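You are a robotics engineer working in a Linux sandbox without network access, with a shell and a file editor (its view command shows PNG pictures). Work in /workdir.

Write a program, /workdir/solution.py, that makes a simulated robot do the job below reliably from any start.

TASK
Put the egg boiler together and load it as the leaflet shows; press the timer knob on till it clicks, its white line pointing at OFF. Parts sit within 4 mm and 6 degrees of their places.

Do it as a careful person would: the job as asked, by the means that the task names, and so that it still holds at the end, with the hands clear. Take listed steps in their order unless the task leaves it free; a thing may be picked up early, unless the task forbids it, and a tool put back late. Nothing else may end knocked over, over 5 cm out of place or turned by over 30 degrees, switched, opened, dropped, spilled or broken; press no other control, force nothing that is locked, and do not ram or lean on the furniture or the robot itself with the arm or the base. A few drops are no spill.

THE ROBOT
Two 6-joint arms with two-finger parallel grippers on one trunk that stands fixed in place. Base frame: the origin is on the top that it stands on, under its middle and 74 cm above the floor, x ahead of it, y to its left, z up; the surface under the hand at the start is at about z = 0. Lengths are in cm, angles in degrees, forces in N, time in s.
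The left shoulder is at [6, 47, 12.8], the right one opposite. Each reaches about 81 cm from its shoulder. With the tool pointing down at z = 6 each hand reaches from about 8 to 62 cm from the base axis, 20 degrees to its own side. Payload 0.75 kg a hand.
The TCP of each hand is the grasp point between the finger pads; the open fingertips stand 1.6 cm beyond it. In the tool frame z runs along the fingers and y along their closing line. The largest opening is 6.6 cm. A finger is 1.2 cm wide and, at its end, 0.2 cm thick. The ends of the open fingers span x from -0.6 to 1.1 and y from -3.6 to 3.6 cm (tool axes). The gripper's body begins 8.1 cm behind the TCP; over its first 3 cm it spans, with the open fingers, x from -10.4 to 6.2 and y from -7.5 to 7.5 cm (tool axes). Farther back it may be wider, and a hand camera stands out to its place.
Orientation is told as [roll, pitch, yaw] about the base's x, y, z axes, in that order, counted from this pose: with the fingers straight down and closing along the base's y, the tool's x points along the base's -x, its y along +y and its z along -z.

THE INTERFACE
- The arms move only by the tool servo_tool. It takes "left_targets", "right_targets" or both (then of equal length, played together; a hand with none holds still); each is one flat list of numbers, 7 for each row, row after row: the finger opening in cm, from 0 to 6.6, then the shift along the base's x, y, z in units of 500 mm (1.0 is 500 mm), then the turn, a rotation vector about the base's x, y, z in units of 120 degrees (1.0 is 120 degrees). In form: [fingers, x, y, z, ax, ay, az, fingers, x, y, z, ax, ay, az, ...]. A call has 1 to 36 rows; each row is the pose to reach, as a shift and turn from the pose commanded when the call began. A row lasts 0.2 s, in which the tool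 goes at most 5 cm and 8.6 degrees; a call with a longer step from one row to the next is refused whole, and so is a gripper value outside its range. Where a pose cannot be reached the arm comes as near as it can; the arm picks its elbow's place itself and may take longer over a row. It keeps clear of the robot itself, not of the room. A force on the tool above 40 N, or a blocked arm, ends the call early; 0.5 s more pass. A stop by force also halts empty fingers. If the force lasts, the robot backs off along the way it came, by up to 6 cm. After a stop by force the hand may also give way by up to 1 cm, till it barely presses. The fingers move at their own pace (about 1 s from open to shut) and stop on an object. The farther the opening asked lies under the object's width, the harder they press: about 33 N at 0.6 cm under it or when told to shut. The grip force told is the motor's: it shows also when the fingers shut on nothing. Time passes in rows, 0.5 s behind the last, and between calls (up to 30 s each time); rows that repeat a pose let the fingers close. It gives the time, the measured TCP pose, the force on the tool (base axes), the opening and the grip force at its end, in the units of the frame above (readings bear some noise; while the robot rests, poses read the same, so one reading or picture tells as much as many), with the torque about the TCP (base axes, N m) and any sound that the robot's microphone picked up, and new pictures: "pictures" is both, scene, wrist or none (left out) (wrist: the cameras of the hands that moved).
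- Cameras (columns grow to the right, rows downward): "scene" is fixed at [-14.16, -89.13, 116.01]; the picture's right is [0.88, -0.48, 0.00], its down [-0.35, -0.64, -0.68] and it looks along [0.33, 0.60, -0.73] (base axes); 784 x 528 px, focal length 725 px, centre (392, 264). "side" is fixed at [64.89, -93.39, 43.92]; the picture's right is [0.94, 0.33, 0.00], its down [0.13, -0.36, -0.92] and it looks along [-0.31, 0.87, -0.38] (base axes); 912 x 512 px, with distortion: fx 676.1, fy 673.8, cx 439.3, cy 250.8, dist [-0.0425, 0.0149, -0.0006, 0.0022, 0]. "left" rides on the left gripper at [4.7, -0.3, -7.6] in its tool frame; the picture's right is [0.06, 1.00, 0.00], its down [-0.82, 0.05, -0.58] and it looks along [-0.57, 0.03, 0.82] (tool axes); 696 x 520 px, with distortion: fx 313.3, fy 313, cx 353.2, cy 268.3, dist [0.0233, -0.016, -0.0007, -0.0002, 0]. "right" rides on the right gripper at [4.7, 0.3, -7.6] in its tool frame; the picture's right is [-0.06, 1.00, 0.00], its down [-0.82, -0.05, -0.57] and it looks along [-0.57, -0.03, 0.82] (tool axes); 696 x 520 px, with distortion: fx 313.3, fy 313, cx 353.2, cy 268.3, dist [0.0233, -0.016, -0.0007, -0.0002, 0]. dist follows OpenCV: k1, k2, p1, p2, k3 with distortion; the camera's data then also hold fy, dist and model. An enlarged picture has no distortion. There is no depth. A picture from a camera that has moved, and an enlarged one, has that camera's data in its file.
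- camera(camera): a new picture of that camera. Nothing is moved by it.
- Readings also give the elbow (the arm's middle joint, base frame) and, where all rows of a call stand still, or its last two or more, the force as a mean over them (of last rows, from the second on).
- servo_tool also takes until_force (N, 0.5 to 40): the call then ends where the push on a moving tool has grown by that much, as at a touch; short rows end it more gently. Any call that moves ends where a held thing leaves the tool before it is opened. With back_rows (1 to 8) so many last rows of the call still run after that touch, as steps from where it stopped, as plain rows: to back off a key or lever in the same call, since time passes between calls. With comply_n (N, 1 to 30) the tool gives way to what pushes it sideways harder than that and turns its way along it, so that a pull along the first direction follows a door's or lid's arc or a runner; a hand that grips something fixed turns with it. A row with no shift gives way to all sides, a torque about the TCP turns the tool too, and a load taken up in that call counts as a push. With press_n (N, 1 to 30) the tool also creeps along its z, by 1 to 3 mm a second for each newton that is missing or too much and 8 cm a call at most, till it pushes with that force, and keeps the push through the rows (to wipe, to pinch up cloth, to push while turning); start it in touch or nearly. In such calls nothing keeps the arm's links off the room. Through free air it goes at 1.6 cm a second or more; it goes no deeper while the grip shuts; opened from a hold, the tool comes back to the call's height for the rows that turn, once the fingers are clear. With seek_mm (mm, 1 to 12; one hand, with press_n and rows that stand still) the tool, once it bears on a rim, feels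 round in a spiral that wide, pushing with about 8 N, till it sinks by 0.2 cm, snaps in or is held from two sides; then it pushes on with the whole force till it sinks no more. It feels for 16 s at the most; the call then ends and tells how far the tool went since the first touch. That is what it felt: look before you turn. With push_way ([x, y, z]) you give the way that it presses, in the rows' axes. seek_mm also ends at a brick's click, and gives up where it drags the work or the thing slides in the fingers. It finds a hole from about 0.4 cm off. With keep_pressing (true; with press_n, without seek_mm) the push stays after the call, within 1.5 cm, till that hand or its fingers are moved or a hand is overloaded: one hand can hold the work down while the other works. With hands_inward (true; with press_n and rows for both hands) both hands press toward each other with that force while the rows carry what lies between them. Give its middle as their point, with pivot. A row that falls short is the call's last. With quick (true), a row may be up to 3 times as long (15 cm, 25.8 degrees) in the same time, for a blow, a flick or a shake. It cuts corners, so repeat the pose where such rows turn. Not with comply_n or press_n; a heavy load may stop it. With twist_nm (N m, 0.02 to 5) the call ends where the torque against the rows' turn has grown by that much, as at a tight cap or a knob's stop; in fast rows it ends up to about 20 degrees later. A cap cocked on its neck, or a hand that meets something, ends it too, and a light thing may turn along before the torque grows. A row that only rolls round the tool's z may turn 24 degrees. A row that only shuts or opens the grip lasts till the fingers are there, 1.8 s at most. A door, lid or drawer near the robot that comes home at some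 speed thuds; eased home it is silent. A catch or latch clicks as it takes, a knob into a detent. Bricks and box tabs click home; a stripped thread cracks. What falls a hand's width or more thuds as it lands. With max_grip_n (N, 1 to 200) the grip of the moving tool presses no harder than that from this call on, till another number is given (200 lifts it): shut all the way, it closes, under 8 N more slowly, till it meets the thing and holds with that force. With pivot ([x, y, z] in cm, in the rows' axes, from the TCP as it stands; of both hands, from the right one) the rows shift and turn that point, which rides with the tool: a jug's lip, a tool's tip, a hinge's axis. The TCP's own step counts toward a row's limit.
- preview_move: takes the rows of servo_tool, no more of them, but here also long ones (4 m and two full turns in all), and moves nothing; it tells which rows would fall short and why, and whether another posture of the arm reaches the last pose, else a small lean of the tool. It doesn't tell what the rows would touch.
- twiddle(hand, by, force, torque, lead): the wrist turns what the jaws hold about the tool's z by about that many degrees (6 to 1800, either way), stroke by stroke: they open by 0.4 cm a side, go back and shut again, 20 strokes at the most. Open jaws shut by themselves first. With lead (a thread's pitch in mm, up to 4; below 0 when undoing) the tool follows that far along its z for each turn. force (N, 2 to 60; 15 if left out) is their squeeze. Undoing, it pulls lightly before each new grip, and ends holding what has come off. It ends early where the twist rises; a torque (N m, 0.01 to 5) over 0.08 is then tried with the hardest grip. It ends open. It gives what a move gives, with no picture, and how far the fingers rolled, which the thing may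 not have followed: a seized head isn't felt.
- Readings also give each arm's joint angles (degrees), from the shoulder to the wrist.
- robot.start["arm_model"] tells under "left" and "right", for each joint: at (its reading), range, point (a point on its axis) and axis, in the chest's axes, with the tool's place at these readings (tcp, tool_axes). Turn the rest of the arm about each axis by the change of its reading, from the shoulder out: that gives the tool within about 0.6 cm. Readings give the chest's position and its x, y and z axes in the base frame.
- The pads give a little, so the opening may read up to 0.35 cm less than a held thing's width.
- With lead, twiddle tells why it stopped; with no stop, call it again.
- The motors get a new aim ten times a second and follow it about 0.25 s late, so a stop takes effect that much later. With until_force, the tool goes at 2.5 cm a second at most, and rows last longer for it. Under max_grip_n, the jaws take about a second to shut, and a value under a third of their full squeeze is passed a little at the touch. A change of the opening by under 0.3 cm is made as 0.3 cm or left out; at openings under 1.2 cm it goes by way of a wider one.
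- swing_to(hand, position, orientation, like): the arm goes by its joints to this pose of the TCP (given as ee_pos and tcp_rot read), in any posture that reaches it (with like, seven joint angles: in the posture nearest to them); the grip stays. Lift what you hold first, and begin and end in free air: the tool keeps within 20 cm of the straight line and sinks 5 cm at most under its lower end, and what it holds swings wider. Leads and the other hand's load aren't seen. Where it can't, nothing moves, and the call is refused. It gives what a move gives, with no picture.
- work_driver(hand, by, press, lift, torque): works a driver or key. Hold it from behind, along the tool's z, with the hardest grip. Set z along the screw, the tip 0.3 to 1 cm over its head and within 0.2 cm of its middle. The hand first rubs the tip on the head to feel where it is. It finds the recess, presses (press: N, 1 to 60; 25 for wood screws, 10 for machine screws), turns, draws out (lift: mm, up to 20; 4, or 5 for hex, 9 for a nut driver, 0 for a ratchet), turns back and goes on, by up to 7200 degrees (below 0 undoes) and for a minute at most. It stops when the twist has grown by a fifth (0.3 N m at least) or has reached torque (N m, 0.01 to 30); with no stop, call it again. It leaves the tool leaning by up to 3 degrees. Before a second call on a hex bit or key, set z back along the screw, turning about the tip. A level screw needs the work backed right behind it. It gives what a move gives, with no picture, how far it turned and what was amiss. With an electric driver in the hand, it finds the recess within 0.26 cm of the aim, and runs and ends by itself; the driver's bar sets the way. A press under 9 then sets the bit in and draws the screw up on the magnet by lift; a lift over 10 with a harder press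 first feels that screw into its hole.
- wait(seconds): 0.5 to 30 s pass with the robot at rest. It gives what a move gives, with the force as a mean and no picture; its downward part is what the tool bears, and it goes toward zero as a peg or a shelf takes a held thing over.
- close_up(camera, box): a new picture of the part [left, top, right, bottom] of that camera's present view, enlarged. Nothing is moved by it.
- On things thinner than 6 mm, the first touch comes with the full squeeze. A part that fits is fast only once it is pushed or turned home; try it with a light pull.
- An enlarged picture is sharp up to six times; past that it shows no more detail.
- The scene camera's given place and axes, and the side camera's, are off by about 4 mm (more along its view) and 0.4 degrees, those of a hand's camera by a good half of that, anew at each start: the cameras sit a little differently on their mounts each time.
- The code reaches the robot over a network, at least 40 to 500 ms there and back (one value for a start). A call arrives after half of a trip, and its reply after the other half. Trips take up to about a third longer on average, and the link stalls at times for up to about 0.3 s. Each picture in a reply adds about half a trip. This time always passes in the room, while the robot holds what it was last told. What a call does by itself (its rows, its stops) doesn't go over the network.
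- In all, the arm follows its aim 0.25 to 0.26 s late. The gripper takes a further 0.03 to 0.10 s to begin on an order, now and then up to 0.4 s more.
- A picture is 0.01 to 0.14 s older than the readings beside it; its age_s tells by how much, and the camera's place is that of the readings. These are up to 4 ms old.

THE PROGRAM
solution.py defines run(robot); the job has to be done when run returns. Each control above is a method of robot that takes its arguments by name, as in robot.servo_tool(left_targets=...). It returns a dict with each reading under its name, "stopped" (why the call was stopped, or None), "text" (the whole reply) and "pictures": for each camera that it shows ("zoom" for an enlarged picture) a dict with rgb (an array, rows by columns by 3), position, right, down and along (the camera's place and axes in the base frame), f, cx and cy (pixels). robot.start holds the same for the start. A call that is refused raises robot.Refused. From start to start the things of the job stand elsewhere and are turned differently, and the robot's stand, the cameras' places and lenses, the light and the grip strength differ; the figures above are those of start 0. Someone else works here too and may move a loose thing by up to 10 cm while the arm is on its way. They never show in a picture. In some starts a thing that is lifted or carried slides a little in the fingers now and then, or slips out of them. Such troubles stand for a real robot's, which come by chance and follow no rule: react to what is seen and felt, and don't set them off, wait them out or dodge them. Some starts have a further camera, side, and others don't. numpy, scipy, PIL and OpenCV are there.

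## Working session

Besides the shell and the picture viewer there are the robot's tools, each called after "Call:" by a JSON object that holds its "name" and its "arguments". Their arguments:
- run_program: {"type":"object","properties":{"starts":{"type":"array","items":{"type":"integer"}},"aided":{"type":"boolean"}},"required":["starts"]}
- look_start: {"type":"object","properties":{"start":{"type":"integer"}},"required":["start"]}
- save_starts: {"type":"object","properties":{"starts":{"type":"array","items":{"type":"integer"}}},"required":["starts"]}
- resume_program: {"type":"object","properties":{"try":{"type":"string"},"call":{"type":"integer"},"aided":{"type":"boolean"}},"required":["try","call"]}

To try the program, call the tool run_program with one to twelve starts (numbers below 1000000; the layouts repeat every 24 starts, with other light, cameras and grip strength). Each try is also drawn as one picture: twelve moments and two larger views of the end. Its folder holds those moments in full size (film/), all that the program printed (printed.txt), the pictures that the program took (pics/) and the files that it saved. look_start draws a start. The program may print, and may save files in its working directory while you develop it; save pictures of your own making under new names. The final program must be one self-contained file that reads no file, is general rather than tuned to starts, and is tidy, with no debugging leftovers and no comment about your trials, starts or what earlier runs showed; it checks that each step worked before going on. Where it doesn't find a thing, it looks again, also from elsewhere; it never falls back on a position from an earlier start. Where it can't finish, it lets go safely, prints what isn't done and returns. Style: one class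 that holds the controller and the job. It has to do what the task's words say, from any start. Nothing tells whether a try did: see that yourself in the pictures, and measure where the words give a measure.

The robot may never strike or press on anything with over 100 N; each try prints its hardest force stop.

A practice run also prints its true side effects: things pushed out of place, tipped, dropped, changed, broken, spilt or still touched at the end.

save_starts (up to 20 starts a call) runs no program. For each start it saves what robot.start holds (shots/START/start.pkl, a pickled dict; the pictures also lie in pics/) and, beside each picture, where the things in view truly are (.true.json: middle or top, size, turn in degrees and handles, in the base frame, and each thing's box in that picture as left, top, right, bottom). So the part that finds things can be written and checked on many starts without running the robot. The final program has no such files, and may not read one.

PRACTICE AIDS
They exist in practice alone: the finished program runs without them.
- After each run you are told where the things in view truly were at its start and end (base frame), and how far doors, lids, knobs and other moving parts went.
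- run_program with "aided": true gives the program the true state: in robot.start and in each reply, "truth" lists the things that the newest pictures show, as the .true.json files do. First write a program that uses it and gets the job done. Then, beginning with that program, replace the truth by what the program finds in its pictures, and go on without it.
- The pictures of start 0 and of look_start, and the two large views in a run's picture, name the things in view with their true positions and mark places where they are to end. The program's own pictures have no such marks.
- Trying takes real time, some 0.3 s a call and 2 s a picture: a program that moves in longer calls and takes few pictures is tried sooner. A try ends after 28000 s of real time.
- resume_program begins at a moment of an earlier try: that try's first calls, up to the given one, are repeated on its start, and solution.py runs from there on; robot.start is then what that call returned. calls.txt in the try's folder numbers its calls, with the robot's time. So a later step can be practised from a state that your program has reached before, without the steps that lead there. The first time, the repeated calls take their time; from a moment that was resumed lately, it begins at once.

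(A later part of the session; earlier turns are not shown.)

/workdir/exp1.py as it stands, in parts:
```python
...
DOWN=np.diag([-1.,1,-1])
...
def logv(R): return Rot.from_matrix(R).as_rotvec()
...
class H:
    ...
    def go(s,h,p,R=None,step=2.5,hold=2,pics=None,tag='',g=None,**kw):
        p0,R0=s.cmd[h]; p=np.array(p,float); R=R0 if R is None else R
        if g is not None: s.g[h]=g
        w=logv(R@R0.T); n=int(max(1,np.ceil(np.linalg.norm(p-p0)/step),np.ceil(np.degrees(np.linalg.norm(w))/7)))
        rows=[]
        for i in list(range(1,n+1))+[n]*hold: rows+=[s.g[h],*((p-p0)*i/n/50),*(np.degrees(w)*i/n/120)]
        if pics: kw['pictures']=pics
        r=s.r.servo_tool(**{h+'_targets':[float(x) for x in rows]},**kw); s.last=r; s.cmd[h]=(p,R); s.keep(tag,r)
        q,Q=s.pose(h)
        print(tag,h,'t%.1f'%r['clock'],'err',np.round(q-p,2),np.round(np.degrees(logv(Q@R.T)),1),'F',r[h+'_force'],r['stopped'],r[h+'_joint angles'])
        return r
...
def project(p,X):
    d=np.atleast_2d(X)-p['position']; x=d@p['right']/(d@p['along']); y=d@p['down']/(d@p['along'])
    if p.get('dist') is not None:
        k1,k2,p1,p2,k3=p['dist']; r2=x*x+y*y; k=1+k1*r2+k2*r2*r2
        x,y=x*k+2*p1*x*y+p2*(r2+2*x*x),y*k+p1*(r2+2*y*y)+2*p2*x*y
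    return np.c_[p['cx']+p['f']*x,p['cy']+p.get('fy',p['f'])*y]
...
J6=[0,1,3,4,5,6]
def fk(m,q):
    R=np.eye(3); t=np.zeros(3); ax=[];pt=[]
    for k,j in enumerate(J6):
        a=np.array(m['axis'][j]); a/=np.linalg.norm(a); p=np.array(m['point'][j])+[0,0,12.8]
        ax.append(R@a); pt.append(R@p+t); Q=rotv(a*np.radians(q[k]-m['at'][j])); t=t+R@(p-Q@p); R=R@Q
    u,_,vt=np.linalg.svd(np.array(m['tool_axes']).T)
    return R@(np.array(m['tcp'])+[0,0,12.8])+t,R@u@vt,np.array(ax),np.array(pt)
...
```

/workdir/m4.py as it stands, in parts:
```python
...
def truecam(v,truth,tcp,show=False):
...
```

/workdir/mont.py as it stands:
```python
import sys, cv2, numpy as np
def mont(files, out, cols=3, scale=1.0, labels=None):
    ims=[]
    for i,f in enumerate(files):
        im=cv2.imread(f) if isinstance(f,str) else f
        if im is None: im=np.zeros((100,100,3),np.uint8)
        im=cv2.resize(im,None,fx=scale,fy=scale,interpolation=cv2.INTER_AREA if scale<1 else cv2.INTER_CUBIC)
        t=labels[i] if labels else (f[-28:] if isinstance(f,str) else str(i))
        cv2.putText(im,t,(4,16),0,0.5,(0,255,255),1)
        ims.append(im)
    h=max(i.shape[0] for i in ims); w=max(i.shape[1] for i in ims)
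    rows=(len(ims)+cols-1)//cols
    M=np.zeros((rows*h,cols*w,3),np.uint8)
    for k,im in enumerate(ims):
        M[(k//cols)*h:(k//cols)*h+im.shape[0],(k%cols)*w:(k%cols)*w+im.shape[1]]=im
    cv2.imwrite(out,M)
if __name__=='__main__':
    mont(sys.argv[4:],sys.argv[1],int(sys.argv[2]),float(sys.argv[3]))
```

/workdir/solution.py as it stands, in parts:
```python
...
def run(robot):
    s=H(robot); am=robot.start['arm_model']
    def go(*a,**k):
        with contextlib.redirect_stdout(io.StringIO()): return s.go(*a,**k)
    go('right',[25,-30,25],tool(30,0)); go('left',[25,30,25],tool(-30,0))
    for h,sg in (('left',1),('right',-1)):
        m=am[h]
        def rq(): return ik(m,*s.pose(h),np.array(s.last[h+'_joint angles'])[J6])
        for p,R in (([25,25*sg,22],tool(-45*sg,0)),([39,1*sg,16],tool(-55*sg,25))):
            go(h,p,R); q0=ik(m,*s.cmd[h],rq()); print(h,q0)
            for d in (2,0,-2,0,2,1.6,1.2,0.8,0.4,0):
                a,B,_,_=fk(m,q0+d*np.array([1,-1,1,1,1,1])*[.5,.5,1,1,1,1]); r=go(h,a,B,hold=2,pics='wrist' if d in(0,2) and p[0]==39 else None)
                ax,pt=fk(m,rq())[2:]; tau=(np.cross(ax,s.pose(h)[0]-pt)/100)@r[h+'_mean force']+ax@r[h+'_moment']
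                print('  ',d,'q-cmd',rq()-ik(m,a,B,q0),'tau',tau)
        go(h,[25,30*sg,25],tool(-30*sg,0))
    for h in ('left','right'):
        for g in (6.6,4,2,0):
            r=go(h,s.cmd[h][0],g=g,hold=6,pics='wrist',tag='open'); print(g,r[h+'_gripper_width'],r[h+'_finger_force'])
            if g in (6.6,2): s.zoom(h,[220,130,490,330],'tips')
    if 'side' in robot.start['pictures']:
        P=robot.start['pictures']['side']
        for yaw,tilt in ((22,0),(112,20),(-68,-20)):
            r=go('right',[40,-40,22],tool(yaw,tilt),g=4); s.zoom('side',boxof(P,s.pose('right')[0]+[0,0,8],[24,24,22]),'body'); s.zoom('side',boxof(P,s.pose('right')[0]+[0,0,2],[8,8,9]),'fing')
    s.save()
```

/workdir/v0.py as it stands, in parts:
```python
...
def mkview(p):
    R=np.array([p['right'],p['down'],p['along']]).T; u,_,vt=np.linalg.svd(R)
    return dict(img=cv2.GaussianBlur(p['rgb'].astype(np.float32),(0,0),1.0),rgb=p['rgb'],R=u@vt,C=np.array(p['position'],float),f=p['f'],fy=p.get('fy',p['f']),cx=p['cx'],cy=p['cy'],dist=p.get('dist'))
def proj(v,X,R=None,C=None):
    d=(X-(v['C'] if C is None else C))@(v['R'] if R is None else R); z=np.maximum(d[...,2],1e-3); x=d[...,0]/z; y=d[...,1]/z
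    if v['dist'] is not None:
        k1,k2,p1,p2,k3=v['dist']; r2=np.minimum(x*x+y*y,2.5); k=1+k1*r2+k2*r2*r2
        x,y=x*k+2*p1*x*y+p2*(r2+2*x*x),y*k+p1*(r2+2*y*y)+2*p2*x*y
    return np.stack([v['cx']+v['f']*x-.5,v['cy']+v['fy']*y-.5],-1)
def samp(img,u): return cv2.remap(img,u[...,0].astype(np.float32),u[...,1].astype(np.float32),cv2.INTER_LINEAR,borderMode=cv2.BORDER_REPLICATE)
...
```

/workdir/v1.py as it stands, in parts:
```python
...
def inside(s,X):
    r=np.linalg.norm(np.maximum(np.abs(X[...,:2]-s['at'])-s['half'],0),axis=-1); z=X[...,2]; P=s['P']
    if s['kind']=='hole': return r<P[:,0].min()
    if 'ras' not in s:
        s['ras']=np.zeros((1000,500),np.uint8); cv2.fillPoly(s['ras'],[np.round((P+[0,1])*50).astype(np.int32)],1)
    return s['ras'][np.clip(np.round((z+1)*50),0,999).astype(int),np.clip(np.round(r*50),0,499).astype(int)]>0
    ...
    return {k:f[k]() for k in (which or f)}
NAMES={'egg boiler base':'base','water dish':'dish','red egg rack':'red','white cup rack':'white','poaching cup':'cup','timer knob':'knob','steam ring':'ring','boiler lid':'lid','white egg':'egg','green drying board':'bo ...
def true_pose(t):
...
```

View /workdir/view/a.png

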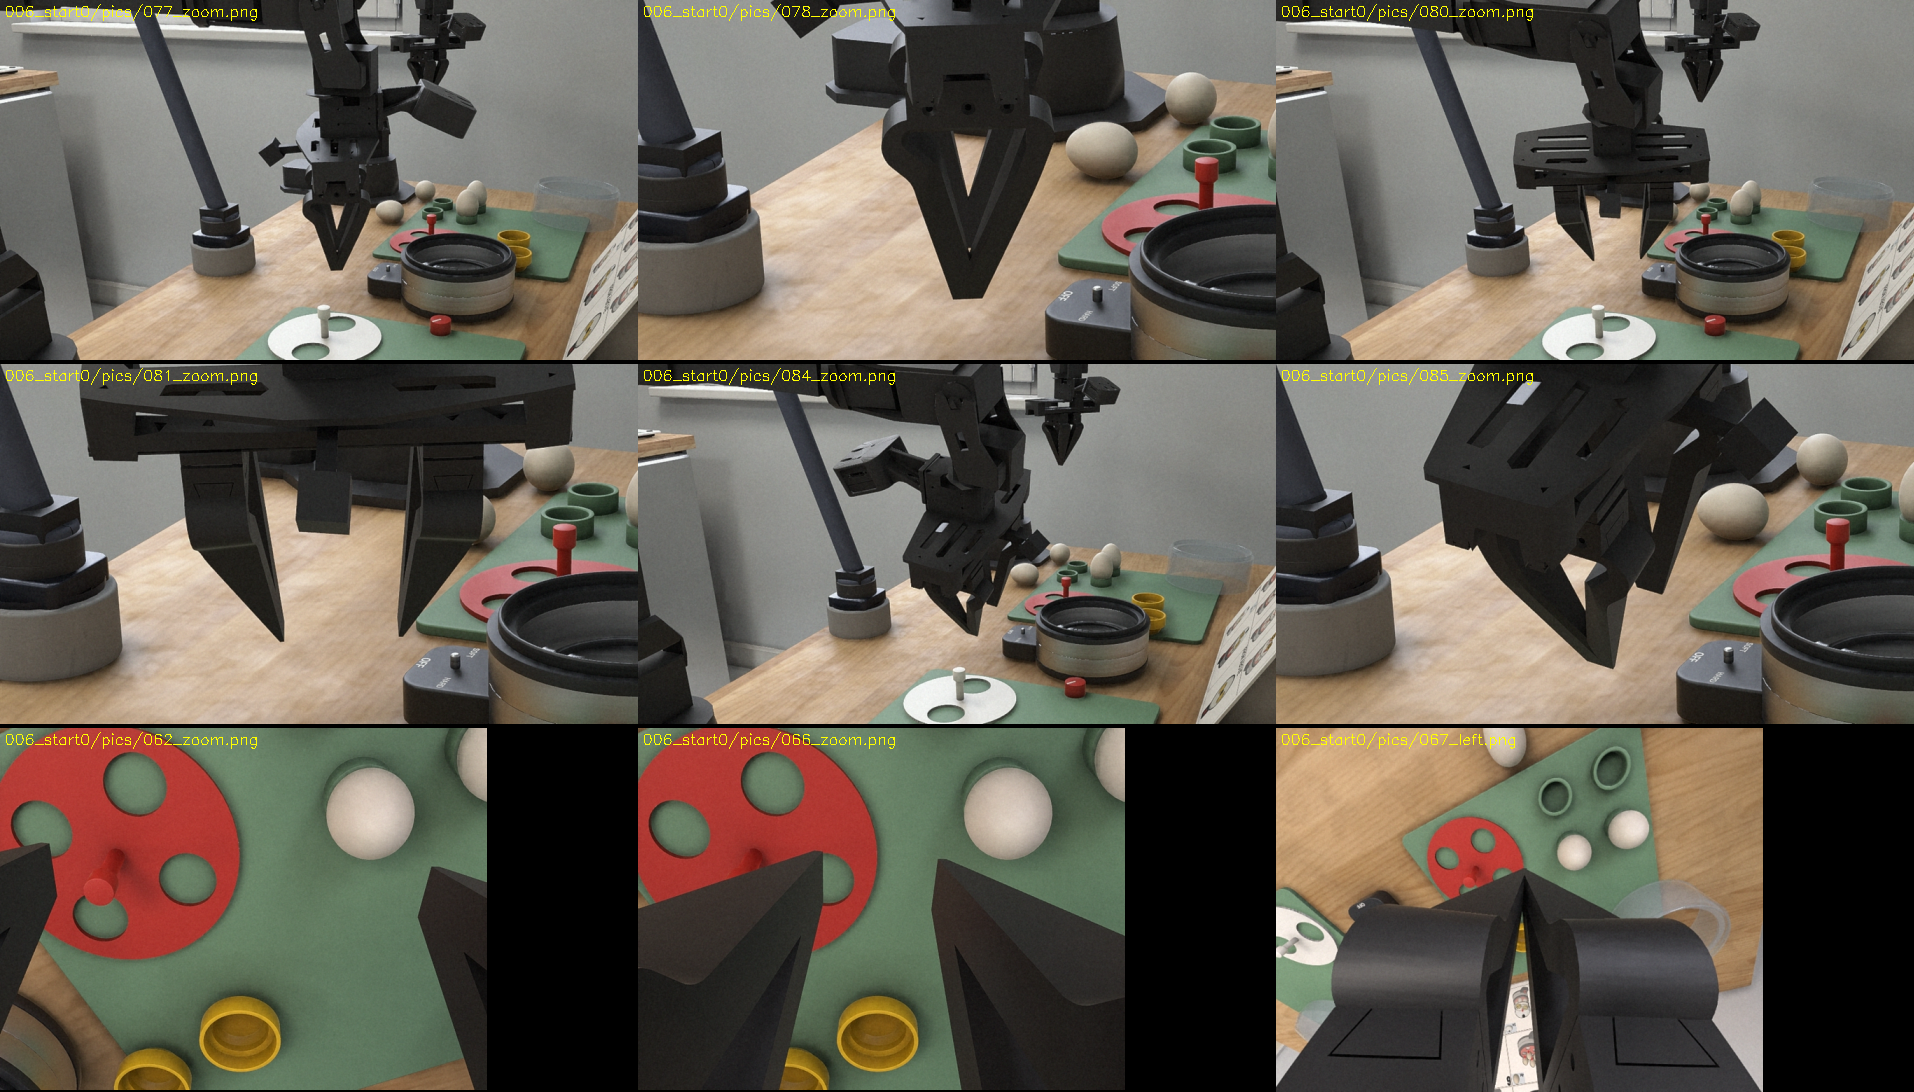

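```bash
cd /workdir; cat > m6.py <<'E'
from m4 import *
from exp1 import fk,ik,J6
np.set_printoptions(suppress=True,precision=2,linewidth=160)
truth=pickle.load(open('runs/004_start0/log.pkl','rb'))[0]['truth']
L=pickle.load(open('runs/006_start0/log.pkl','rb')); am=L[0]['arm_model']
for d in L[1:]:
    for h in('left','right'):
        if h in d['pictures'] and d['tag']=='':
            v=mkview(d['pictures'][h]); tcp=np.array(d[h+'_ee_pos']); Rt=Rot.from_euler('xyz',d[h+'_tcp_rot'],degrees=True).as_matrix()@DOWN
            x,n,q,im=truecam(v,truth,tcp); q=np.array(d[h+'_joint angles'])[J6]; p,R=fk(am[h],q)[:2]
            print(h,'rot',np.degrees(x[:3]),'dp',x[3:],'| cam in read tool',np.degrees(logv(Rt.T@v['R'])),(v['C']-tcp)@Rt,'| in fk tool',np.degrees(logv(R.T@v['R'])),(v['C']-p)@R)
E
python3 m6.py
```

```text
left rot [-0.46  1.08  2.17] dp [-0.05  0.22  0.17] | cam in read tool [-27.89 -26.41  83.63] [ 4.66 -0.31 -7.51] | in fk tool [-28.02 -26.5   83.75] [ 4.64 -0.33 -7.57]
left rot [-0.52  1.17  1.97] dp [0.   0.2  0.18] | cam in read tool [-28.01 -26.44  83.68] [ 4.69 -0.33 -7.51] | in fk tool [-27.99 -26.37  83.61] [ 4.68 -0.27 -7.5 ]
left rot [-0.56  1.15  1.98] dp [-0.    0.21  0.18] | cam in read tool [-27.95 -26.42  83.71] [ 4.68 -0.31 -7.51] | in fk tool [-27.87 -26.41  83.7 ] [ 4.71 -0.31 -7.49]
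left rot [-0.47  1.07  2.17] dp [-0.06  0.21  0.19] | cam in read tool [-27.99 -26.45  83.67] [ 4.67 -0.3  -7.48] | in fk tool [-28.01 -26.45  83.68] [ 4.66 -0.26 -7.49]
left rot [-0.52  1.17  1.98] dp [-0.02  0.19  0.2 ] | cam in read tool [-28.03 -26.43  83.64] [ 4.68 -0.32 -7.5 ] | in fk tool [-27.91 -26.46  83.67] [ 4.7  -0.32 -7.51]
right rot [1.26 0.23 2.48] dp [ 0.02 -0.14  0.63] | cam in read tool [-26.88 -28.5   90.31] [ 4.77  0.22 -7.55] | in fk tool [-26.92 -28.44  90.35] [ 4.78  0.25 -7.55]
right rot [1.02 0.25 2.51] dp [ 0.06 -0.15  0.62] | cam in read tool [-26.89 -28.47  90.32] [ 4.76  0.23 -7.55] | in fk tool [-26.88 -28.48  90.26] [ 4.77  0.23 -7.55]
right rot [1.01 0.22 2.54] dp [ 0.1  -0.16  0.61] | cam in read tool [-26.83 -28.53  90.33] [ 4.76  0.23 -7.55] | in fk tool [-26.94 -28.57  90.25] [ 4.76  0.23 -7.59]
right rot [1.25 0.29 2.43] dp [ 0.04 -0.14  0.63] | cam in read tool [-26.92 -28.44  90.33] [ 4.75  0.22 -7.54] | in fk tool [-26.97 -28.52  90.24] [ 4.76  0.23 -7.59]
right rot [1.02 0.25 2.5 ] dp [ 0.06 -0.15  0.64] | cam in read tool [-26.88 -28.51  90.34] [ 4.78  0.22 -7.54] | in fk tool [-26.87 -28.52  90.29] [ 4.76  0.21 -7.53]
```

```bash
cd /workdir; cat > m7.py <<'E'
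from v1 import *
np.set_printoptions(suppress=True,precision=2,linewidth=160)
DOWN=np.diag([-1.,1,-1])
L=pickle.load(open('runs/006_start0/log.pkl','rb'))
def ray(v,u):
    K=np.array([[v['f'],0,v['cx']-.5],[0,v['fy'],v['cy']-.5],[0,0,1]])
    x=cv2.undistortPoints(np.array(u,float).reshape(-1,1,2),K,np.zeros(5) if v['dist'] is None else np.array(v['dist']))[:,0]
    return np.c_[x,np.ones(len(x))]@v['R'].T
for i,d in enumerate(L):
    if d['tag']=='tips':
        e=L[i-1]; h='left' if 'left' in e['pictures'] else 'right'; g=e[h+'_gripper_width']
        v=mkview(d['pictures']['zoom']); tcp=np.array(e[h+'_ee_pos']); Rt=Rot.from_euler('xyz',e[h+'_tcp_rot'],degrees=True).as_matrix()@DOWN
        m=cv2.morphologyEx((v['img'].max(2)<78).astype(np.uint8),cv2.MORPH_OPEN,np.ones((3,3)))
        print(h,g,'cam',(v['C']-tcp)@Rt)
        for c in cv2.findContours(m,cv2.RETR_EXTERNAL,cv2.CHAIN_APPROX_NONE)[0]:
            if cv2.contourArea(c)>5000:
                u=cv2.approxPolyDP(c,2,True)[:,0]; r=ray(v,u)@Rt; C=(v['C']-tcp)@Rt
                for a,b in zip(u,r):
                    if a[1]<300 or a[1]>515: print('   ',a,'at z=1.6',C+b*(1.6-C[2])/b[2],'at y',C+b*(np.sign(b[1])*g/2-C[1])/b[1])
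# side views in the tool frame
from mont import mont
ims=[]
for i,d in enumerate(L):
    if d['tag']=='body' and len(ims)<4:
        e=L[i-1]; tcp=np.array(e['right_ee_pos']); Rt=Rot.from_euler('xyz',e['right_tcp_rot'],degrees=True).as_matrix()@DOWN
        for dd,w,z0,z1 in((d,15,-27,3),(L[i+1],5.5,-9,2)):
            v=mkview(dd['pictures']['zoom']); s=600/(2*w); xs=np.arange(600)/s-w; zs=z0+np.arange(600)/s
            ax=0 if len(ims)<2 else 1
            X=tcp+xs[None,:,None]*Rt[:,ax]+zs[:,None,None]*Rt[:,2]+(ax==0)*(dd is not d)*-2.3*Rt[:,1]
            im=samp(v['rgb'],proj(v,X))[...,::-1].copy(); im=(255*(im/255.)**0.55).astype(np.uint8)
            st=2 if w>10 else 1
            for k in range(-28,15,st):
                x=int((k+w)*s); y=int((k-z0)*s)
                cv2.putText(im,str(k),(x-5,590),0,.4,(0,0,255),1); cv2.putText(im,str(k),(4,y+4),0,.4,(0,0,255),1)
                for j in range(-28,15,st): cv2.circle(im,(x,int((j-z0)*s)),1,(0,255,0),-1)
            ims.append(im)
mont(ims,'view/a.png',4,.8)
E
python3 m7.py
```

```text
left 6.59 cam [ 4.66 -0.33 -7.48]
    [617 198] at z=1.6 [0.84 3.19 1.6 ] at y [0.73 3.29 1.86]
    [597 271] at z=1.6 [-0.16  3.19  1.6 ] at y [-0.3   3.29  1.87]
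    [695 516] at z=1.6 [-4.42  5.79  1.6 ] at y [-0.72  3.29 -2.1 ]
    [695 221] at z=1.6 [0.6  4.22 1.6 ] at y [ 1.43  3.29 -0.25]
    [633 200] at z=1.6 [0.83 3.39 1.6 ] at y [0.93 3.29 1.36]
    [ 31 167] at z=1.6 [ 0.82 -3.77  1.6 ] at y [ 1.36 -3.29  0.34]
    [ 28 172] at z=1.6 [ 0.76 -3.82  1.6 ] at y [ 1.34 -3.29  0.23]
    [  0 178] at z=1.6 [ 0.66 -4.16  1.6 ] at y [ 1.57 -3.29 -0.46]
    [109 516] at z=1.6 [-4.97 -3.48  1.6 ] at y [-4.42 -3.29  1.08]
    [120 516] at z=1.6 [-4.96 -3.3   1.6 ] at y [-4.94 -3.29  1.58]
    [ 80 241] at z=1.6 [-0.12 -3.32  1.6 ] at y [-0.08 -3.29  1.52]
    [ 70 166] at z=1.6 [ 0.86 -3.32  1.6 ] at y [ 0.89 -3.29  1.54]
left 1.99 cam [ 4.66 -0.34 -7.48]
    [429 187] at z=1.6 [0.85 0.92 1.6 ] at y [0.63 0.99 2.12]
    [419 261] at z=1.6 [-0.15  0.92  1.6 ] at y [-0.45  0.99  2.17]
    [462 516] at z=1.6 [-4.64  2.11  1.6 ] at y [-0.4   0.99 -2.54]
    [695 516] at z=1.6 [-4.43  5.8   1.6 ] at y [ 2.69  0.99 -5.51]
    [695 297] at z=1.6 [-0.46  4.56  1.6 ] at y [ 3.27  0.99 -5.01]
    [445 189] at z=1.6 [0.83 1.12 1.6 ] at y [1.15 0.99 0.85]
    [261 177] at z=1.6 [ 0.85 -1.08  1.6 ] at y [ 1.28 -0.99  0.58]
    [249 177] at z=1.6 [ 0.85 -1.22  1.6 ] at y [ 1.82 -0.99 -0.72]
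    [  0 258] at z=1.6 [-0.42 -4.36  1.6 ] at y [ 3.83 -0.99 -6.  ]
    [  0 516] at z=1.6 [-5.07 -5.19  1.6 ] at y [ 3.35 -0.99 -6.26]
    [201 516] at z=1.6 [-4.89 -2.02  1.6 ] at y [ 0.93 -0.99 -3.93]
    [272 516] at z=1.6 [-4.82 -0.89  1.6 ] at y [-6.56 -0.99  3.27]
    [282 516] at z=1.6 [-4.81 -0.74  1.6 ] at y [-11.04  -0.99   7.57]
    [264 251] at z=1.6 [-0.12 -1.04  1.6 ] at y [ 0.17 -0.99  1.04]
    [264 180] at z=1.6 [ 0.82 -1.04  1.6 ] at y [ 1.08 -0.99  0.99]
right 6.59 cam [ 4.72  0.19 -7.52]
    [535 516] at z=1.6 [-4.97  2.7   1.6 ] at y [-7.26  3.29  3.76]
    [589 516] at z=1.6 [-5.02  3.56  1.6 ] at y [-4.25  3.29  0.88]
    [ 84 187] at z=1.6 [ 0.99 -3.12  1.6 ] at y [ 0.79 -3.29  2.08]
    [ 71 187] at z=1.6 [ 1.   -3.27  1.6 ] at y [ 0.98 -3.29  1.65]
    [  0 209] at z=1.6 [ 0.77 -4.21  1.6 ] at y [ 1.59 -3.29 -0.29]
    [  0 516] at z=1.6 [-4.44 -5.81  1.6 ] at y [-0.6  -3.29 -2.22]
    [102 259] at z=1.6 [ 0.02 -3.13  1.6 ] at y [-0.22 -3.29  2.06]
    [695 168] at z=1.6 [0.79 4.15 1.6 ] at y [ 1.63  3.29 -0.36]
    [651 158] at z=1.6 [0.94 3.61 1.6 ] at y [1.29 3.29 0.77]
    [630 158] at z=1.6 [0.96 3.36 1.6 ] at y [1.04 3.3  1.41]
    [618 222] at z=1.6 [0.14 3.33 1.6 ] at y [0.19 3.29 1.5 ]
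    [619 238] at z=1.6 [-0.08  3.37  1.6 ] at y [0.03 3.29 1.38]
    [486 516] at z=1.6 [-4.92  1.92  1.6 ] at y [-12.59   3.29   8.86]
    [494 516] at z=1.6 [-4.93  2.05  1.6 ] at y [-11.42   3.29   7.74]
right 1.99 cam [ 4.7   0.21 -7.54]
    [270 177] at z=1.6 [ 0.96 -0.87  1.6 ] at y [ 0.54 -0.99  2.64]
    [257 178] at z=1.6 [ 0.96 -1.03  1.6 ] at y [ 1.06 -0.99  1.36]
    [  0 284] at z=1.6 [-0.28 -4.52  1.6 ] at y [ 3.43 -0.99 -5.21]
    [  0 516] at z=1.6 [-4.46 -5.81  1.6 ] at y [ 2.86 -0.99 -5.71]
    [236 516] at z=1.6 [-4.69 -2.06  1.6 ] at y [-0.3  -0.99 -2.68]
    [279 251] at z=1.6 [-0.03 -0.87  1.6 ] at y [-0.57 -0.99  2.66]
    [438 168] at z=1.6 [0.95 1.13 1.6 ] at y [1.49 1.   0.29]
    [436 241] at z=1.6 [-0.01  1.11  1.6 ] at y [0.58 1.   0.46]
    [484 516] at z=1.6 [-4.94  1.89  1.6 ] at y [ 0.21  1.   -3.29]
    [493 516] at z=1.6 [-4.95  2.04  1.6 ] at y [ 0.56  1.   -3.62]
    [501 516] at z=1.6 [-4.96  2.16  1.6 ] at y [ 0.83  1.   -3.88]
    [695 516] at z=1.6 [-5.15  5.26  1.6 ] at y [ 3.17  1.   -6.12]
    [695 243] at z=1.6 [-0.24  4.35  1.6 ] at y [ 3.76  1.   -5.81]
    [450 167] at z=1.6 [0.96 1.27 1.6 ] at y [ 1.92  1.   -0.76]
```

View /workdir/view/a.png

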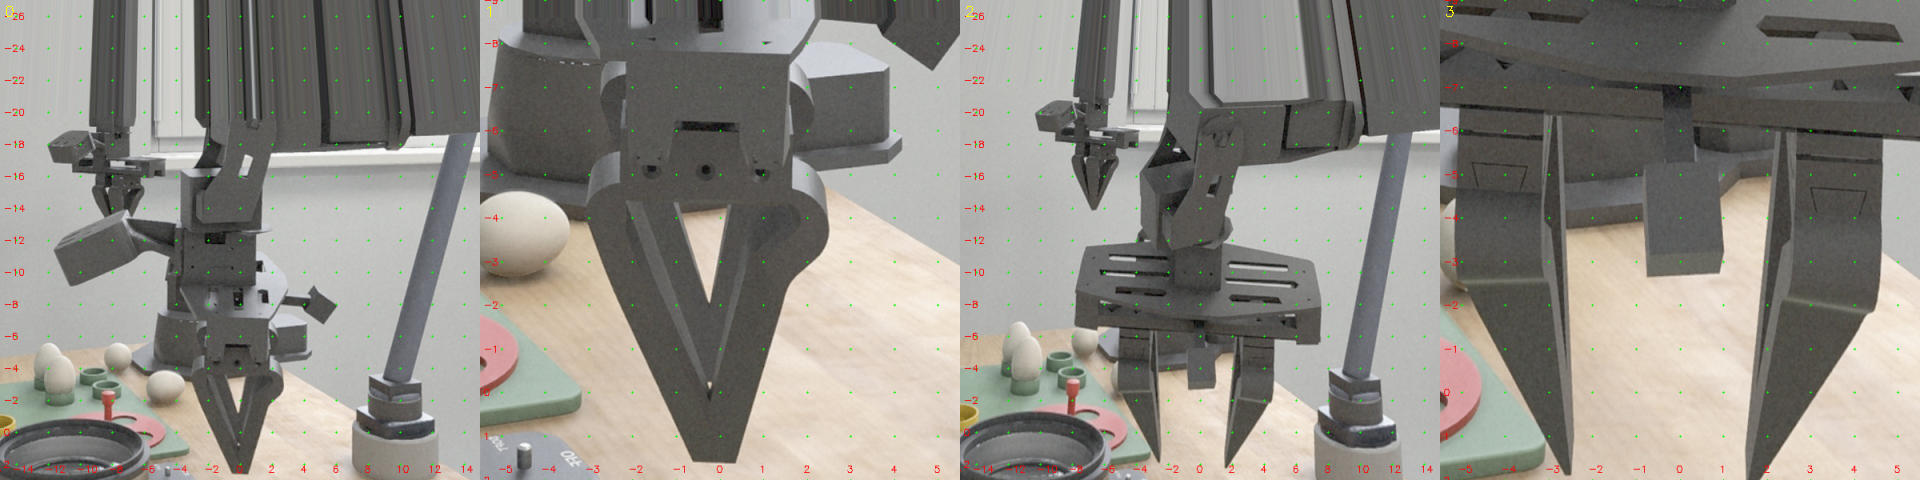

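```bash
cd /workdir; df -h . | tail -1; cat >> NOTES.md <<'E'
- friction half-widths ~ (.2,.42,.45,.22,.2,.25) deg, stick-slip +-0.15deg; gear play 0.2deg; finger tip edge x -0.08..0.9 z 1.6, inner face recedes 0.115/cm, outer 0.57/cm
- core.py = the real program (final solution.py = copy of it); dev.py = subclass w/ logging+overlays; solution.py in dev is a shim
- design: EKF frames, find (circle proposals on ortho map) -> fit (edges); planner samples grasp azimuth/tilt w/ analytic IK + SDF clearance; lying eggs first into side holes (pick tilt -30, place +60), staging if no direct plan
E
cat > core.py <<'E'
"""Assemble and load the egg boiler as its leaflet shows.

Every part has a model of its shape. Its outline is fitted to the cameras' pictures in one Kalman
filter that also learns the arms' joint offsets and the cameras' mounts. Grasps are chosen by reach
and clearance, and each part is looked at again once it has been let go.
Lengths are in cm and angles in radians unless they are written with DEG.
"""
import cv2
import numpy as np
from scipy.spatial import ConvexHull
from scipy.spatial.transform import Rotation

DEG = np.pi / 180
HANDS = ("left", "right")


# ---------------------------------------------------------------- rigid motions (4 x 4, stackable)

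def rigid(shift=(0, 0, 0), turn=(0, 0, 0)):
    shift, turn = np.broadcast_arrays(np.asarray(shift, float), np.asarray(turn, float))
    T = np.zeros(shift.shape[:-1] + (4, 4))
    T[..., :3, :3] = Rotation.from_rotvec(turn.reshape(-1, 3).copy()).as_matrix().reshape(T[..., :3, :3].shape)
    T[..., :3, 3], T[..., 3, 3] = shift, 1
    return T


def about(axis, angle):
    return rigid(turn=np.multiply.outer(angle, np.eye(3)[axis]))


def along(axis, length):
    return rigid(np.multiply.outer(length, np.eye(3)[axis]))


def turn_of(T):
    return Rotation.from_matrix(T[..., :3, :3].reshape(-1, 3, 3)).as_rotvec().reshape(T.shape[:-2] + (3,))


def moved(T, points):
    return points @ T[..., :3, :3].swapaxes(-1, -2) + T[..., None, :3, 3]


def adjoint(T):
    """Turns a twist (turn, shift) in the frame T into one in T's parent."""
    R = T[:3, :3]
    return np.block([[R, 0 * R], [np.cross(T[:3, 3], R.T).T, R]])


def norm(vectors):
    return np.linalg.norm(vectors, axis=-1)


def unit(vectors):
    return vectors / (norm(vectors)[..., None] + 1e-12)


inv = np.linalg.inv


# ---------------------------------------------------------------- shapes

# Weights on log(r, g, b) that rise where a picture passes onto a thing of that colour.
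COLOURS = {"red": (1, -1, 0), "yellow": (.5, .5, -1), "white": (-.2, -.2, 1), "black": (-.4, -.35, -.25),
           "steel": (-.3, -.7, 1), "haze": (0, 0, 1), "green": (-1, 1, 0)}
CELL = 0.025


def band(r0, r1, z0, z1):
    return [(r0, z0), (r1, z0), (r1, z1), (r0, z1)]


def solid(profile, colour=None, at=(0, 0), half=(0, 0), kind="opaque", lowest=-9):
    """An (r, z) profile swept round a point, or round a rectangle with the half sides `half`.

    It holds a distance table and samples of its edges with the normals of the faces that meet there.
    kind is opaque, clear, hole (cuts the solids before it) or mark (an outline without a body).
    """
    profile, at, half = np.array(profile, float), np.array(at, float), np.array(half, float)
    count = 96 if profile[:, 0].max() > 3 else 48
    angle = np.arange(count + 1) * 2 * np.pi / count
    facet = np.c_[np.cos(angle), np.sin(angle)]
    out = unit(facet[1:] + facet[:-1])
    core = at + np.sign(out) * half
    rim, rim_out = core, out
    if half.any():
        for side in facet[:-1:count // 4].round():
            across = np.array([-side[1], side[0]])
            offsets = np.linspace(-1, 1, 30)[:, None] * across * half
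            rim, rim_out = np.r_[rim, at + side * half + offsets], np.r_[rim_out, side + 0 * offsets]
    step = np.roll(profile, -1, 0) - profile
    normal = unit(np.c_[step[:, 1], -step[:, 0]])

    def swept(rz, directions, origin=0):
        return np.c_[origin + rz[0] * directions, np.full(len(directions), rz[1])]

    edges = []
    for i, corner in enumerate(profile):
        if corner[0] > 0 and (kind != "hole" or corner[0] == profile[:, 0].min()):
            edges.append((swept(corner, rim_out, rim), swept(normal[i - 1], rim_out), swept(normal[i], rim_out)))
        if normal[i, 0] > 0.05 and kind != "hole":
            pieces = int(norm(step[i]) / 0.25) + 1
            edges += [(swept(corner + (k + 0.5) / pieces * step[i], out, core), swept(normal[i], facet[:-1]),
                       swept(normal[i], facet[1:])) for k in range(pieces)]
    edges = np.concatenate(edges, axis=1)
    low = np.array([-3, profile[:, 1].min() - 3])
    filled = np.zeros(((profile.max(0) + 3 - low) / CELL).astype(int)[::-1], np.uint8)
    for mirror in (1, -1):
        cv2.fillPoly(filled, [((profile * (mirror, 1) - low) / CELL).round().astype(np.int32)], 1)
    table = CELL * (cv2.distanceTransform(1 - filled, cv2.DIST_L2, 0) - cv2.distanceTransform(filled, cv2.DIST_L2, 0))
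    return {"colour": colour, "kind": kind, "at": at, "half": half, "low": low, "table": table,
            "bore": profile[:, 0].min(), "edges": edges[:, edges[0, :, 2] > lowest]}


def distance(body, points):
    """From points to a solid, negative inside; a hole has its bore for an inside. True up to 3 cm."""
    r = norm(np.maximum(np.abs(points[..., :2] - body["at"]) - body["half"], 0))
    if body["kind"] == "hole":
        return r - body["bore"]
    rows, columns = body["table"].shape
    return body["table"][np.clip((points[..., 2] - body["low"][1]) / CELL + 0.5, 0, rows - 1).astype(int),
                         np.minimum((r - body["low"][0]) / CELL + 0.5, columns - 1).astype(int)]


def shape(solids, circles, turns=1, **more):
    """A part: its solids, the (radius, height, colour, sign) circles by which it is first spotted,
    and how many of its turns about z look alike (0: all of them)."""
    points = np.concatenate([s["edges"][0] for s in solids])
    hull = points[ConvexHull(points).vertices]
    hull = hull[np.unique((hull / 0.8).round(), axis=0, return_index=True)[1]]
    middle = (points.min(0) + points.max(0)) / 2
    return {"solids": solids, "circles": circles, "turns": turns, "hull": hull, "middle": middle,
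            "radius": norm(points - middle).max(), **more}


def rack(colour, holes, bore, top, plate):
    post = [(0, .4), (.5, .4), (.5, top - 1.3), (.8, top - 1.3), (.8, top), (0, top)]
    return ([solid(band(0, 7.2, plate, .4), colour)]
            + [solid(band(bore, bore + 1, plate, .4), colour, hole, kind="hole") for hole in holes]
            + [solid(post, colour)])


EGG_HOLES = [(3.1, 3.1), (3.1, -3.1), (-3.1, -3.1), (-3.1, 3.1)]
CUP_HOLES = [(0, 4.13), (0, -4.13)]
EGG = [(2.15 * np.sin(a) * (1 + .116 * np.cos(a)), -2.85 * np.cos(a)) for a in np.linspace(0, np.pi, 33)]

# Origins lie under the middle of each part, an egg's at its middle. The base's x points at OFF.
SHAPES = {
    "base": shape([
        solid([(6.67, 6.2), (8.35, 6.2), (8.35, 7), (7.65, 7), (7.65, 7.8), (7.45, 7.8), (7.45, 7), (6.67, 7)], "black"),
        solid(band(4.78, 5.25, 4, 4.37), "black"),
        solid(band(7, 8.35, 0, 1.3), "black", lowest=.2),
        solid([(0, 1.1), (8.28, 1.1), (8.28, 6.1), (6.9, 6.1), (6.9, 3.95), (0, 3.95)]),
        solid(band(0, 1.8, 0, 3.1), "black", (9.5, 0), (2.15, 1.65), lowest=.2)],
        [(8.35, 6.6, "black", 1), (6.67, 6.4, "black", -1)]),
    "knob": shape([solid(band(0, 1.4, 0, 1.8), "red", lowest=.3),
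                   solid(band(0, .02, 1.8, 1.82), "white", (.66, 0), (.68, .11), "mark")], [(1.4, 1.1, "red", 1)]),
    "dish": shape([solid(band(0, 4.6, 1.56, 1.6), "steel", kind="mark"),
                   solid([(0, 0), (4.6, 0), (4.6, 1.5), (4.5, 1.5), (4.5, .1), (0, .1)])], [(4.6, 1.6, "steel", 1)], 0),
    "egg rack": shape(rack("red", EGG_HOLES, 1.74, 5.2, 0), [(7.2, .3, "red", 1)], 4),
    "egg": shape([solid(EGG, "white")], [(2.3, 2.4, "white", 1)], 0),
    "ring": shape([solid(band(7.9, 8.15, 0, 6), "haze", kind="clear"),
                   solid(band(6.7, 8.15, 5.7, 6), "haze", kind="clear"),
                   solid(band(7.45, 7.65, 6, 6.8), kind="clear")],
                  [(6.7, 5.8, "haze", -1), (8.15, 5.8, "haze", 1)], 0),
    "cup rack": shape(rack("white", CUP_HOLES, 2.19, 4.6, .36), [(7.2, .4, "white", 1)], 2),
    "cup": shape([solid(band(0, 2.8, 1.3, 2.8), "yellow"),
                  solid([(0, 0), (1.5, 0), (2.1, .6), (2.1, 1.3), (0, 1.3)], "yellow", lowest=9e-1)],
                 [(2.8, 2.1, "yellow", 1)], 0),
    "lid": shape([solid([(0, 0), (8.15, 0), (8.15, 2.6), (7, 4.6), (3.8, 6.1), (0, 6.12)], "haze", kind="clear"),
                  solid([(0, 6.12), (.9, 6.12), (.9, 7.15), (1.5, 7.15), (1.5, 8.32), (0, 8.4)], "black")],
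                 [(1.5, 7.7, "black", 1), (8.15, 1.5, "haze", 1)], 0),
}
PARTS = ["base", "knob", "dish", "egg rack", "egg 1", "egg 2", "egg 3", "egg 4", "ring", "cup rack",
         "cup 1", "cup 2", "lid"]
BOARD = 0.8


def kind_of(name):
    return name.rstrip(" 1234")


# The gripper in its tool frame, as convex blocks; the fingers' y counts from their pads.
FINGER = [[(x, y, 1.6) for x in (-.08, .9) for y in (0, .17)]
          + [(-2, .5, -3), (2.4, .5, -3), (-1.9, 2.8, -3), (1.9, 2.8, -3)],
          [(x, y, z) for x, z in ((-2, -3), (2.3, -2.6), (3.1, -3.3), (3.1, -4.6), (-2.6, -4.3), (-2, -7.5), (2, -7.5))
           for y in (.5, 2.9)]]
BODY = [[(x, y, z) for x in xs for y in (-wide, wide) for z in zs] for xs, wide, zs in (
    ((-2.3, 2.3), 7.5, (-7.2, -10.2)), ((2.3, 6.2), 1.2, (-6.6, -8.9)), ((-10.8, -3), 2.8, (-9.2, -14)),
    ((-3.5, 3.2), 3.2, (-10, -22)))]


def gripper_blocks(opening):
    return [(np.array(block) + (0, opening / 2, 0)) * (1, side, 1) for block in FINGER for side in (1, -1)] + [
        np.array(block, float) for block in BODY]


class EggBoilerJob:
    """The controller of both arms and the job that they do."""

    def __init__(self, robot):
        self.robot = robot
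        model = robot.start["arm_model"]
        self.shoulder = {h: np.add(model[h]["point"][1], robot.start["chest position"]) for h in HANDS}
        joints = np.array([model["left"]["point"][j] for j in (1, 3, 5)] + [model["left"]["tcp"]])
        self.links = norm(np.diff(joints, axis=0))
        self.limits = DEG * np.array([(-170, 170), (-90, 70), (24, 162), (-168, 168), (16, 121), (-168, 168)])
        self.play = {h: DEG * np.array([.2, .42, .45, .22, .2, .25]) for h in HANDS}
        self.slack = {h: np.zeros(6) for h in HANDS}
        self.opening = {h: 6.6 for h in HANDS}
        self.reading = robot.start
        self.joints = {h: self.read_joints(h) for h in HANDS}
        self.lens = {name: robot.start["pictures"][name] for name in HANDS + ("scene",)}

        # The filter: six errors (turn, shift) for each frame, and for each arm's joint offsets.
        frames = list(HANDS) + [c + " camera" for c in self.lens] + PARTS
        self.slot = {n: slice(6 * i, 6 * i + 6) for i, n in enumerate(frames + [h + " joints" for h in HANDS])}
        self.cov = np.eye(6 * len(self.slot))
        self.offset = {h: np.zeros(6) for h in HANDS}
        self.parent, self.local = {}, {}
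        for hand in HANDS:
            self.put(hand, rigid(), None, .2 * DEG, .1)
            self.cov[self.slot[hand + " joints"], self.slot[hand + " joints"]] = np.diag(
                (DEG * np.array([2, 1, 1.2, 3.5, 2, 3.5])) ** 2)
        for name, lens in self.lens.items():
            T = rigid(lens["position"])
            T[:3, :3] = np.transpose([lens["right"], lens["down"], lens["along"]])
            self.put(name + " camera", rigid(T[:3, 3], turn_of(T)), name if name in HANDS else None, .4 * DEG, .4)

    # ------------------------------------------------------------ kinematics

    def chain(self, hand, q):
        """The frames of the six joints and of the tool, for angles (heading, upper arm's lean, elbow,
        forearm's roll, wrist's bend, tool's roll)."""
        upper, fore, tool = self.links
        frames = [rigid(self.shoulder[hand])]
        for i, (axis, length) in enumerate(((2, 0), (1, upper), (1, 0), (2, fore), (1, 0), (2, tool))):
            frames.append(frames[-1] @ about(axis, q[..., i]) @ along(2, length))
        return frames

    def angles(self, hand, T):
        """Joint angles for tool poses, elbow up and wrist bent forward."""
        upper, fore, tool = self.links
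        wrist = T[..., :3, 3] - tool * T[..., :3, 2] - self.shoulder[hand]
        span = norm(wrist)
        heading = np.arctan2(wrist[..., 1], wrist[..., 0])
        elbow = np.arccos(np.clip((span ** 2 - upper ** 2 - fore ** 2) / (2 * upper * fore), -1, 1))
        lean = np.arccos(wrist[..., 2] / span) - np.arctan2(fore * np.sin(elbow), upper + fore * np.cos(elbow))
        R = inv(about(2, heading) @ about(1, lean + elbow)) @ T
        return np.stack([heading, lean, elbow, np.arctan2(R[..., 1, 2], R[..., 0, 2]),
                         np.arccos(np.clip(R[..., 2, 2], -1, 1)), np.arctan2(R[..., 2, 1], -R[..., 2, 0])], -1)

    def read_joints(self, hand):
        turn = Rotation.from_euler("xyz", self.reading[hand + "_tcp_rot"], degrees=True).as_rotvec()
        return self.angles(hand, rigid(self.reading[hand + "_ee_pos"], turn) @ about(1, np.pi))

    def solve(self, hand, T):
        """The joint readings at which the tool truly stands at T."""
        return self.angles(hand, T @ inv(self.local[hand])) - self.offset[hand]

    def strain(self, hand, T):
        """How awkward poses are for the arm; infinite where it cannot take them."""
        q = self.solve(hand, T)
        room = np.minimum(q - self.limits[:, 0], self.limits[:, 1] - q)
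        cost = (np.maximum(1 - room / (DEG * np.array([20, 10, 25, 20, 15, 20])), 0) ** 2).sum(-1)
        return np.where((room > 0).all(-1), cost + .05 * (q[..., [3, 5]] ** 2).sum(-1), np.inf)

    # ------------------------------------------------------------ the filter

    def pose(self, name):
        if name in HANDS:
            return self.chain(name, self.joints[name] + self.offset[name])[-1] @ self.local[name]
        return self.pose(self.parent[name]) @ self.local[name] if self.parent[name] else self.local[name]

    def twists(self, name):
        """How each of the filter's errors moves that frame."""
        S = self.twists(self.parent[name]) if self.parent[name] else np.zeros((6, len(self.cov)))
        S[:, self.slot[name]] = adjoint(self.pose(name))
        if name in HANDS:
            frames = self.chain(name, self.joints[name] + self.offset[name])
            S[:, self.slot[name + " joints"]] = np.transpose(
                [adjoint(T)[:, axis] for T, axis in zip(frames, (2, 1, 1, 2, 1, 2))])
        return S

    def put(self, name, T, parent, turn, shift, pivot=(0, 0, 0)):
        """Set a frame anew, unsure by `turn` about `pivot` and by `shift`, in its own axes."""
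        self.parent[name], self.local[name] = parent, inv(self.pose(parent)) @ T if parent else T
        self.cov[self.slot[name]] = self.cov[:, self.slot[name]] = 0
        self.loosen(name, turn, shift, pivot)

    def loosen(self, name, turn, shift, pivot=(0, 0, 0)):
        spread = adjoint(rigid(pivot)) * np.r_[np.broadcast_to(turn, 3), np.broadcast_to(shift, 3)]
        self.cov[self.slot[name], self.slot[name]] += spread @ spread.T

    def nudge(self, change):
        for name, T in self.local.items():
            self.local[name] = T @ rigid(change[self.slot[name]][3:], change[self.slot[name]][:3])
        for hand in HANDS:
            self.offset[hand] = self.offset[hand] + change[self.slot[hand + " joints"]]

    def snapshot(self):
        return dict(self.parent), dict(self.local), dict(self.offset), self.cov.copy()

    def restore(self, state):
        self.parent, self.local, self.offset, self.cov = (part.copy() for part in state)

    def known(self):
        return [name for name in PARTS if name in self.local]

    def forget(self, name):
        self.local.pop(name, None)

    def middle(self, name):
        return moved(self.pose(name), SHAPES[kind_of(name)]["middle"][None])[0]

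    # ------------------------------------------------------------ seeing

    def project(self, view, points):
        """Pixels and depths of points in the base frame."""
        seen = moved(inv(self.pose(view["frame"])), points)
        depth = np.maximum(seen[..., 2], .1)
        return seen[..., :2] / depth[..., None] * view["f"] + (view["cx"] - .5, view["cy"] - .5), depth

    def picture(self, camera, points=None, margin=1.5):
        """A picture enlarged round these points, or of the whole view; None if they lie outside it."""
        size = np.array(self.lens[camera]["rgb"].shape[1::-1])
        low, high = np.zeros(2), size
        if points is not None:
            pixels, depth = self.project({**self.lens[camera], "frame": camera + " camera"}, points)
            pad = margin * self.lens[camera]["f"] / depth.mean()
            low, high = np.maximum(pixels.min(0) - pad, 0), np.minimum(pixels.max(0) + pad, size)
            if (high - low < pad).any():
                return None
            half = size / 2 * max(((high - low) / size).max(), 1 / 5)
            centre = np.clip((low + high) / 2, half, size - half)
            low, high = centre - half, centre + half
        shot = self.robot.close_up(camera=camera, box=[int(round(c)) for c in (*low, *high)])["pictures"]["zoom"]
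        return {"frame": camera + " camera", "f": shot["f"], "cx": shot["cx"], "cy": shot["cy"], "size": size,
                "image": cv2.GaussianBlur(shot["rgb"].astype(np.float32), (0, 0), 1)}

    @staticmethod
    def sample(image, pixels):
        pixels = pixels.astype(np.float32)
        return cv2.remap(image, pixels[..., 0], pixels[..., 1], cv2.INTER_LINEAR, borderMode=cv2.BORDER_REPLICATE)

    def in_view(self, view, points):
        """Which points lie in the picture and behind neither gripper."""
        pixels, depth = self.project(view, points)
        free = (pixels > 4).all(-1) & (pixels < view["size"] - 5).all(-1) & (depth > 1)
        for hand in HANDS:
            to_tool = inv(self.pose(hand))
            eye, ends = (to_tool @ self.pose(view["frame"]))[:3, 3], moved(to_tool, points[free])
            blocks = gripper_blocks(self.reading[hand + "_gripper_width"])
            hidden = np.zeros(len(ends), bool)
            for block in blocks[:4] if view["frame"].startswith(hand) else blocks:
                planes = ConvexHull(block).equations
                gap, rate = .15 - planes[:, 3] - planes[:, :3] @ eye, (ends - eye) @ planes[:, :3].T + 1e-9
                hidden |= (np.where(rate < 0, gap / rate, 0).max(1, initial=0)
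                           < np.where(rate > 0, gap / rate, 1).min(1, initial=1))
            free[free] = ~hidden
        return free

    def outline(self, view, name, T, spacing=5, others=True):
        """The part's outline as it would show at T: its points, their normals, and colour weights."""
        eye = (inv(T) @ self.pose(view["frame"]))[:3, 3]
        found = []
        for body in SHAPES[kind_of(name)]["solids"]:
            if body["colour"]:
                points, one, two = body["edges"]
                a, b = ((eye - points) * one).sum(1), ((eye - points) * two).sum(1)
                keep = np.nonzero(a * b < 0)[0]
                cells = self.project(view, moved(T, points[keep]))[0] // spacing
                keep = keep[np.unique(cells @ (1e5, 1), return_index=True)[1]]
                normals = unit(np.abs(b[keep, None]) * one[keep] + np.abs(a[keep, None]) * two[keep])
                found.append(np.stack([points[keep], normals, 0 * normals + COLOURS[body["colour"]]]))
        edge = np.concatenate(found, axis=1)
        edge = edge[:, self.in_view(view, moved(T, edge[0]))]
        # Drop what a solid hides, and what has a solid of its own colour for a background.
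        start = moved(T, edge[0] + .1 * edge[1])
        ray = unit(self.pose(view["frame"])[:3, 3] - start)
        keep = np.ones(len(start), bool)
        for other in [name] + [n for n in self.known() if others and n != name]:
            model, to_part = SHAPES[kind_of(other)], inv(T if other == name else self.pose(other))
            origin, way = moved(to_part, start), ray @ to_part[:3, :3].T
            nearest = ((model["middle"] - origin) * way).sum(1)
            near = np.nonzero(keep & (norm(origin + nearest[:, None] * way - model["middle"]) < model["radius"]))[0]
            steps = nearest[near, None] + np.arange(model["radius"], -model["radius"], -.03 * spacing)
            trace = origin[near, None] + steps[..., None] * way[near, None]
            hit = np.zeros(steps.shape, int)
            for body in model["solids"]:
                if body["kind"] in ("opaque", "hole"):
                    alike = (edge[2, near] == COLOURS.get(body["colour"], 9)).all(1)[:, None] & (other == name)
                    hit = np.where(distance(body, trace) < 0, (1 + alike) * (body["kind"] != "hole"), hit)
            first = np.arange(len(near)), (hit > 0).argmax(1)
            keep[near] = (hit[first] == 0) | (hit[first] == 1) & (steps[first] < .3)
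        return edge[:, keep]

    def trace(self, view, T, edge):
        """An outline in the picture: pixels, outward directions, and how a twist moves it outward."""
        points, camera = moved(T, edge[0]), self.pose(view["frame"])
        pixels, depth = self.project(view, points)
        out = unit(edge[1] @ T[:3, :3].T @ camera[:3, :2])
        slope = np.c_[out * view["f"], -(out * (pixels - (view["cx"], view["cy"]))).sum(1)] / depth[:, None]
        slope = slope @ camera[:3, :3].T
        return pixels, out, np.c_[np.cross(points, slope), slope]

    def best_shift(self, view, pixels, out, colours, window):
        """The shift of an outline within the window that best parts its colours, and its score."""
        step = max(1.5, window / 12)
        grid = np.mgrid[-window:window + .1:step, -window:window + .1:step].reshape(2, -1, 1).transpose(1, 2, 0)
        inner, outer = (np.log(self.sample(view["image"], pixels + grid + side * (step + 1) * out) + 12)
                        for side in (-1, 1))
        score = np.clip(((inner - outer) * colours).sum(2), -.1, .25).mean(1) / .25
        best = (score - .03 * norm(grid[:, 0]) / window).argmax()
        return grid[best, 0], score[best]

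    def edges(self, view, pixels, out, colours, reach):
        """The likeliest edge across each outline point, and its strength from 0 to 1."""
        steps = np.arange(-reach - 2, reach + 2.1, .5)
        line = pixels[:, None] + steps[:, None] * out[:, None]
        rgb = sum(self.sample(view["image"], line + side * out[:, None, ::-1] * (1, -1)) for side in (-2, 0, 2)) / 3
        feature = (np.log(rgb + 12) * colours[:, None]).sum(2)
        drop, change, steps = (feature[:, :-4] - feature[:, 4:]) / 2, norm(rgb[:, :-4] - rgb[:, 4:]), steps[2:-2]
        before, here, after = change[:, :-2], change[:, 1:-1], change[:, 2:]
        drop = np.where((here > before) & (here >= after), np.maximum(drop[:, 1:-1] - .006, 0), 0)
        best = (drop / (drop + .08) * np.exp(-(steps[1:-1] / reach) ** 2)).argmax(1)
        at = np.arange(len(pixels)), best
        fine = np.clip((before[at] - after[at]) / np.minimum(before[at] - 2 * here[at] + after[at], -1e-6), -1, 1)
        return pixels + (steps[best + 1] + fine / 4)[:, None] * out, drop[at] / (drop[at] + .015)

    def fit(self, view, name, edge=None):
        """Update the filter from the part's outline. Gives the share of the outline that the picture
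        bears out, or None if too little of the part is in view."""
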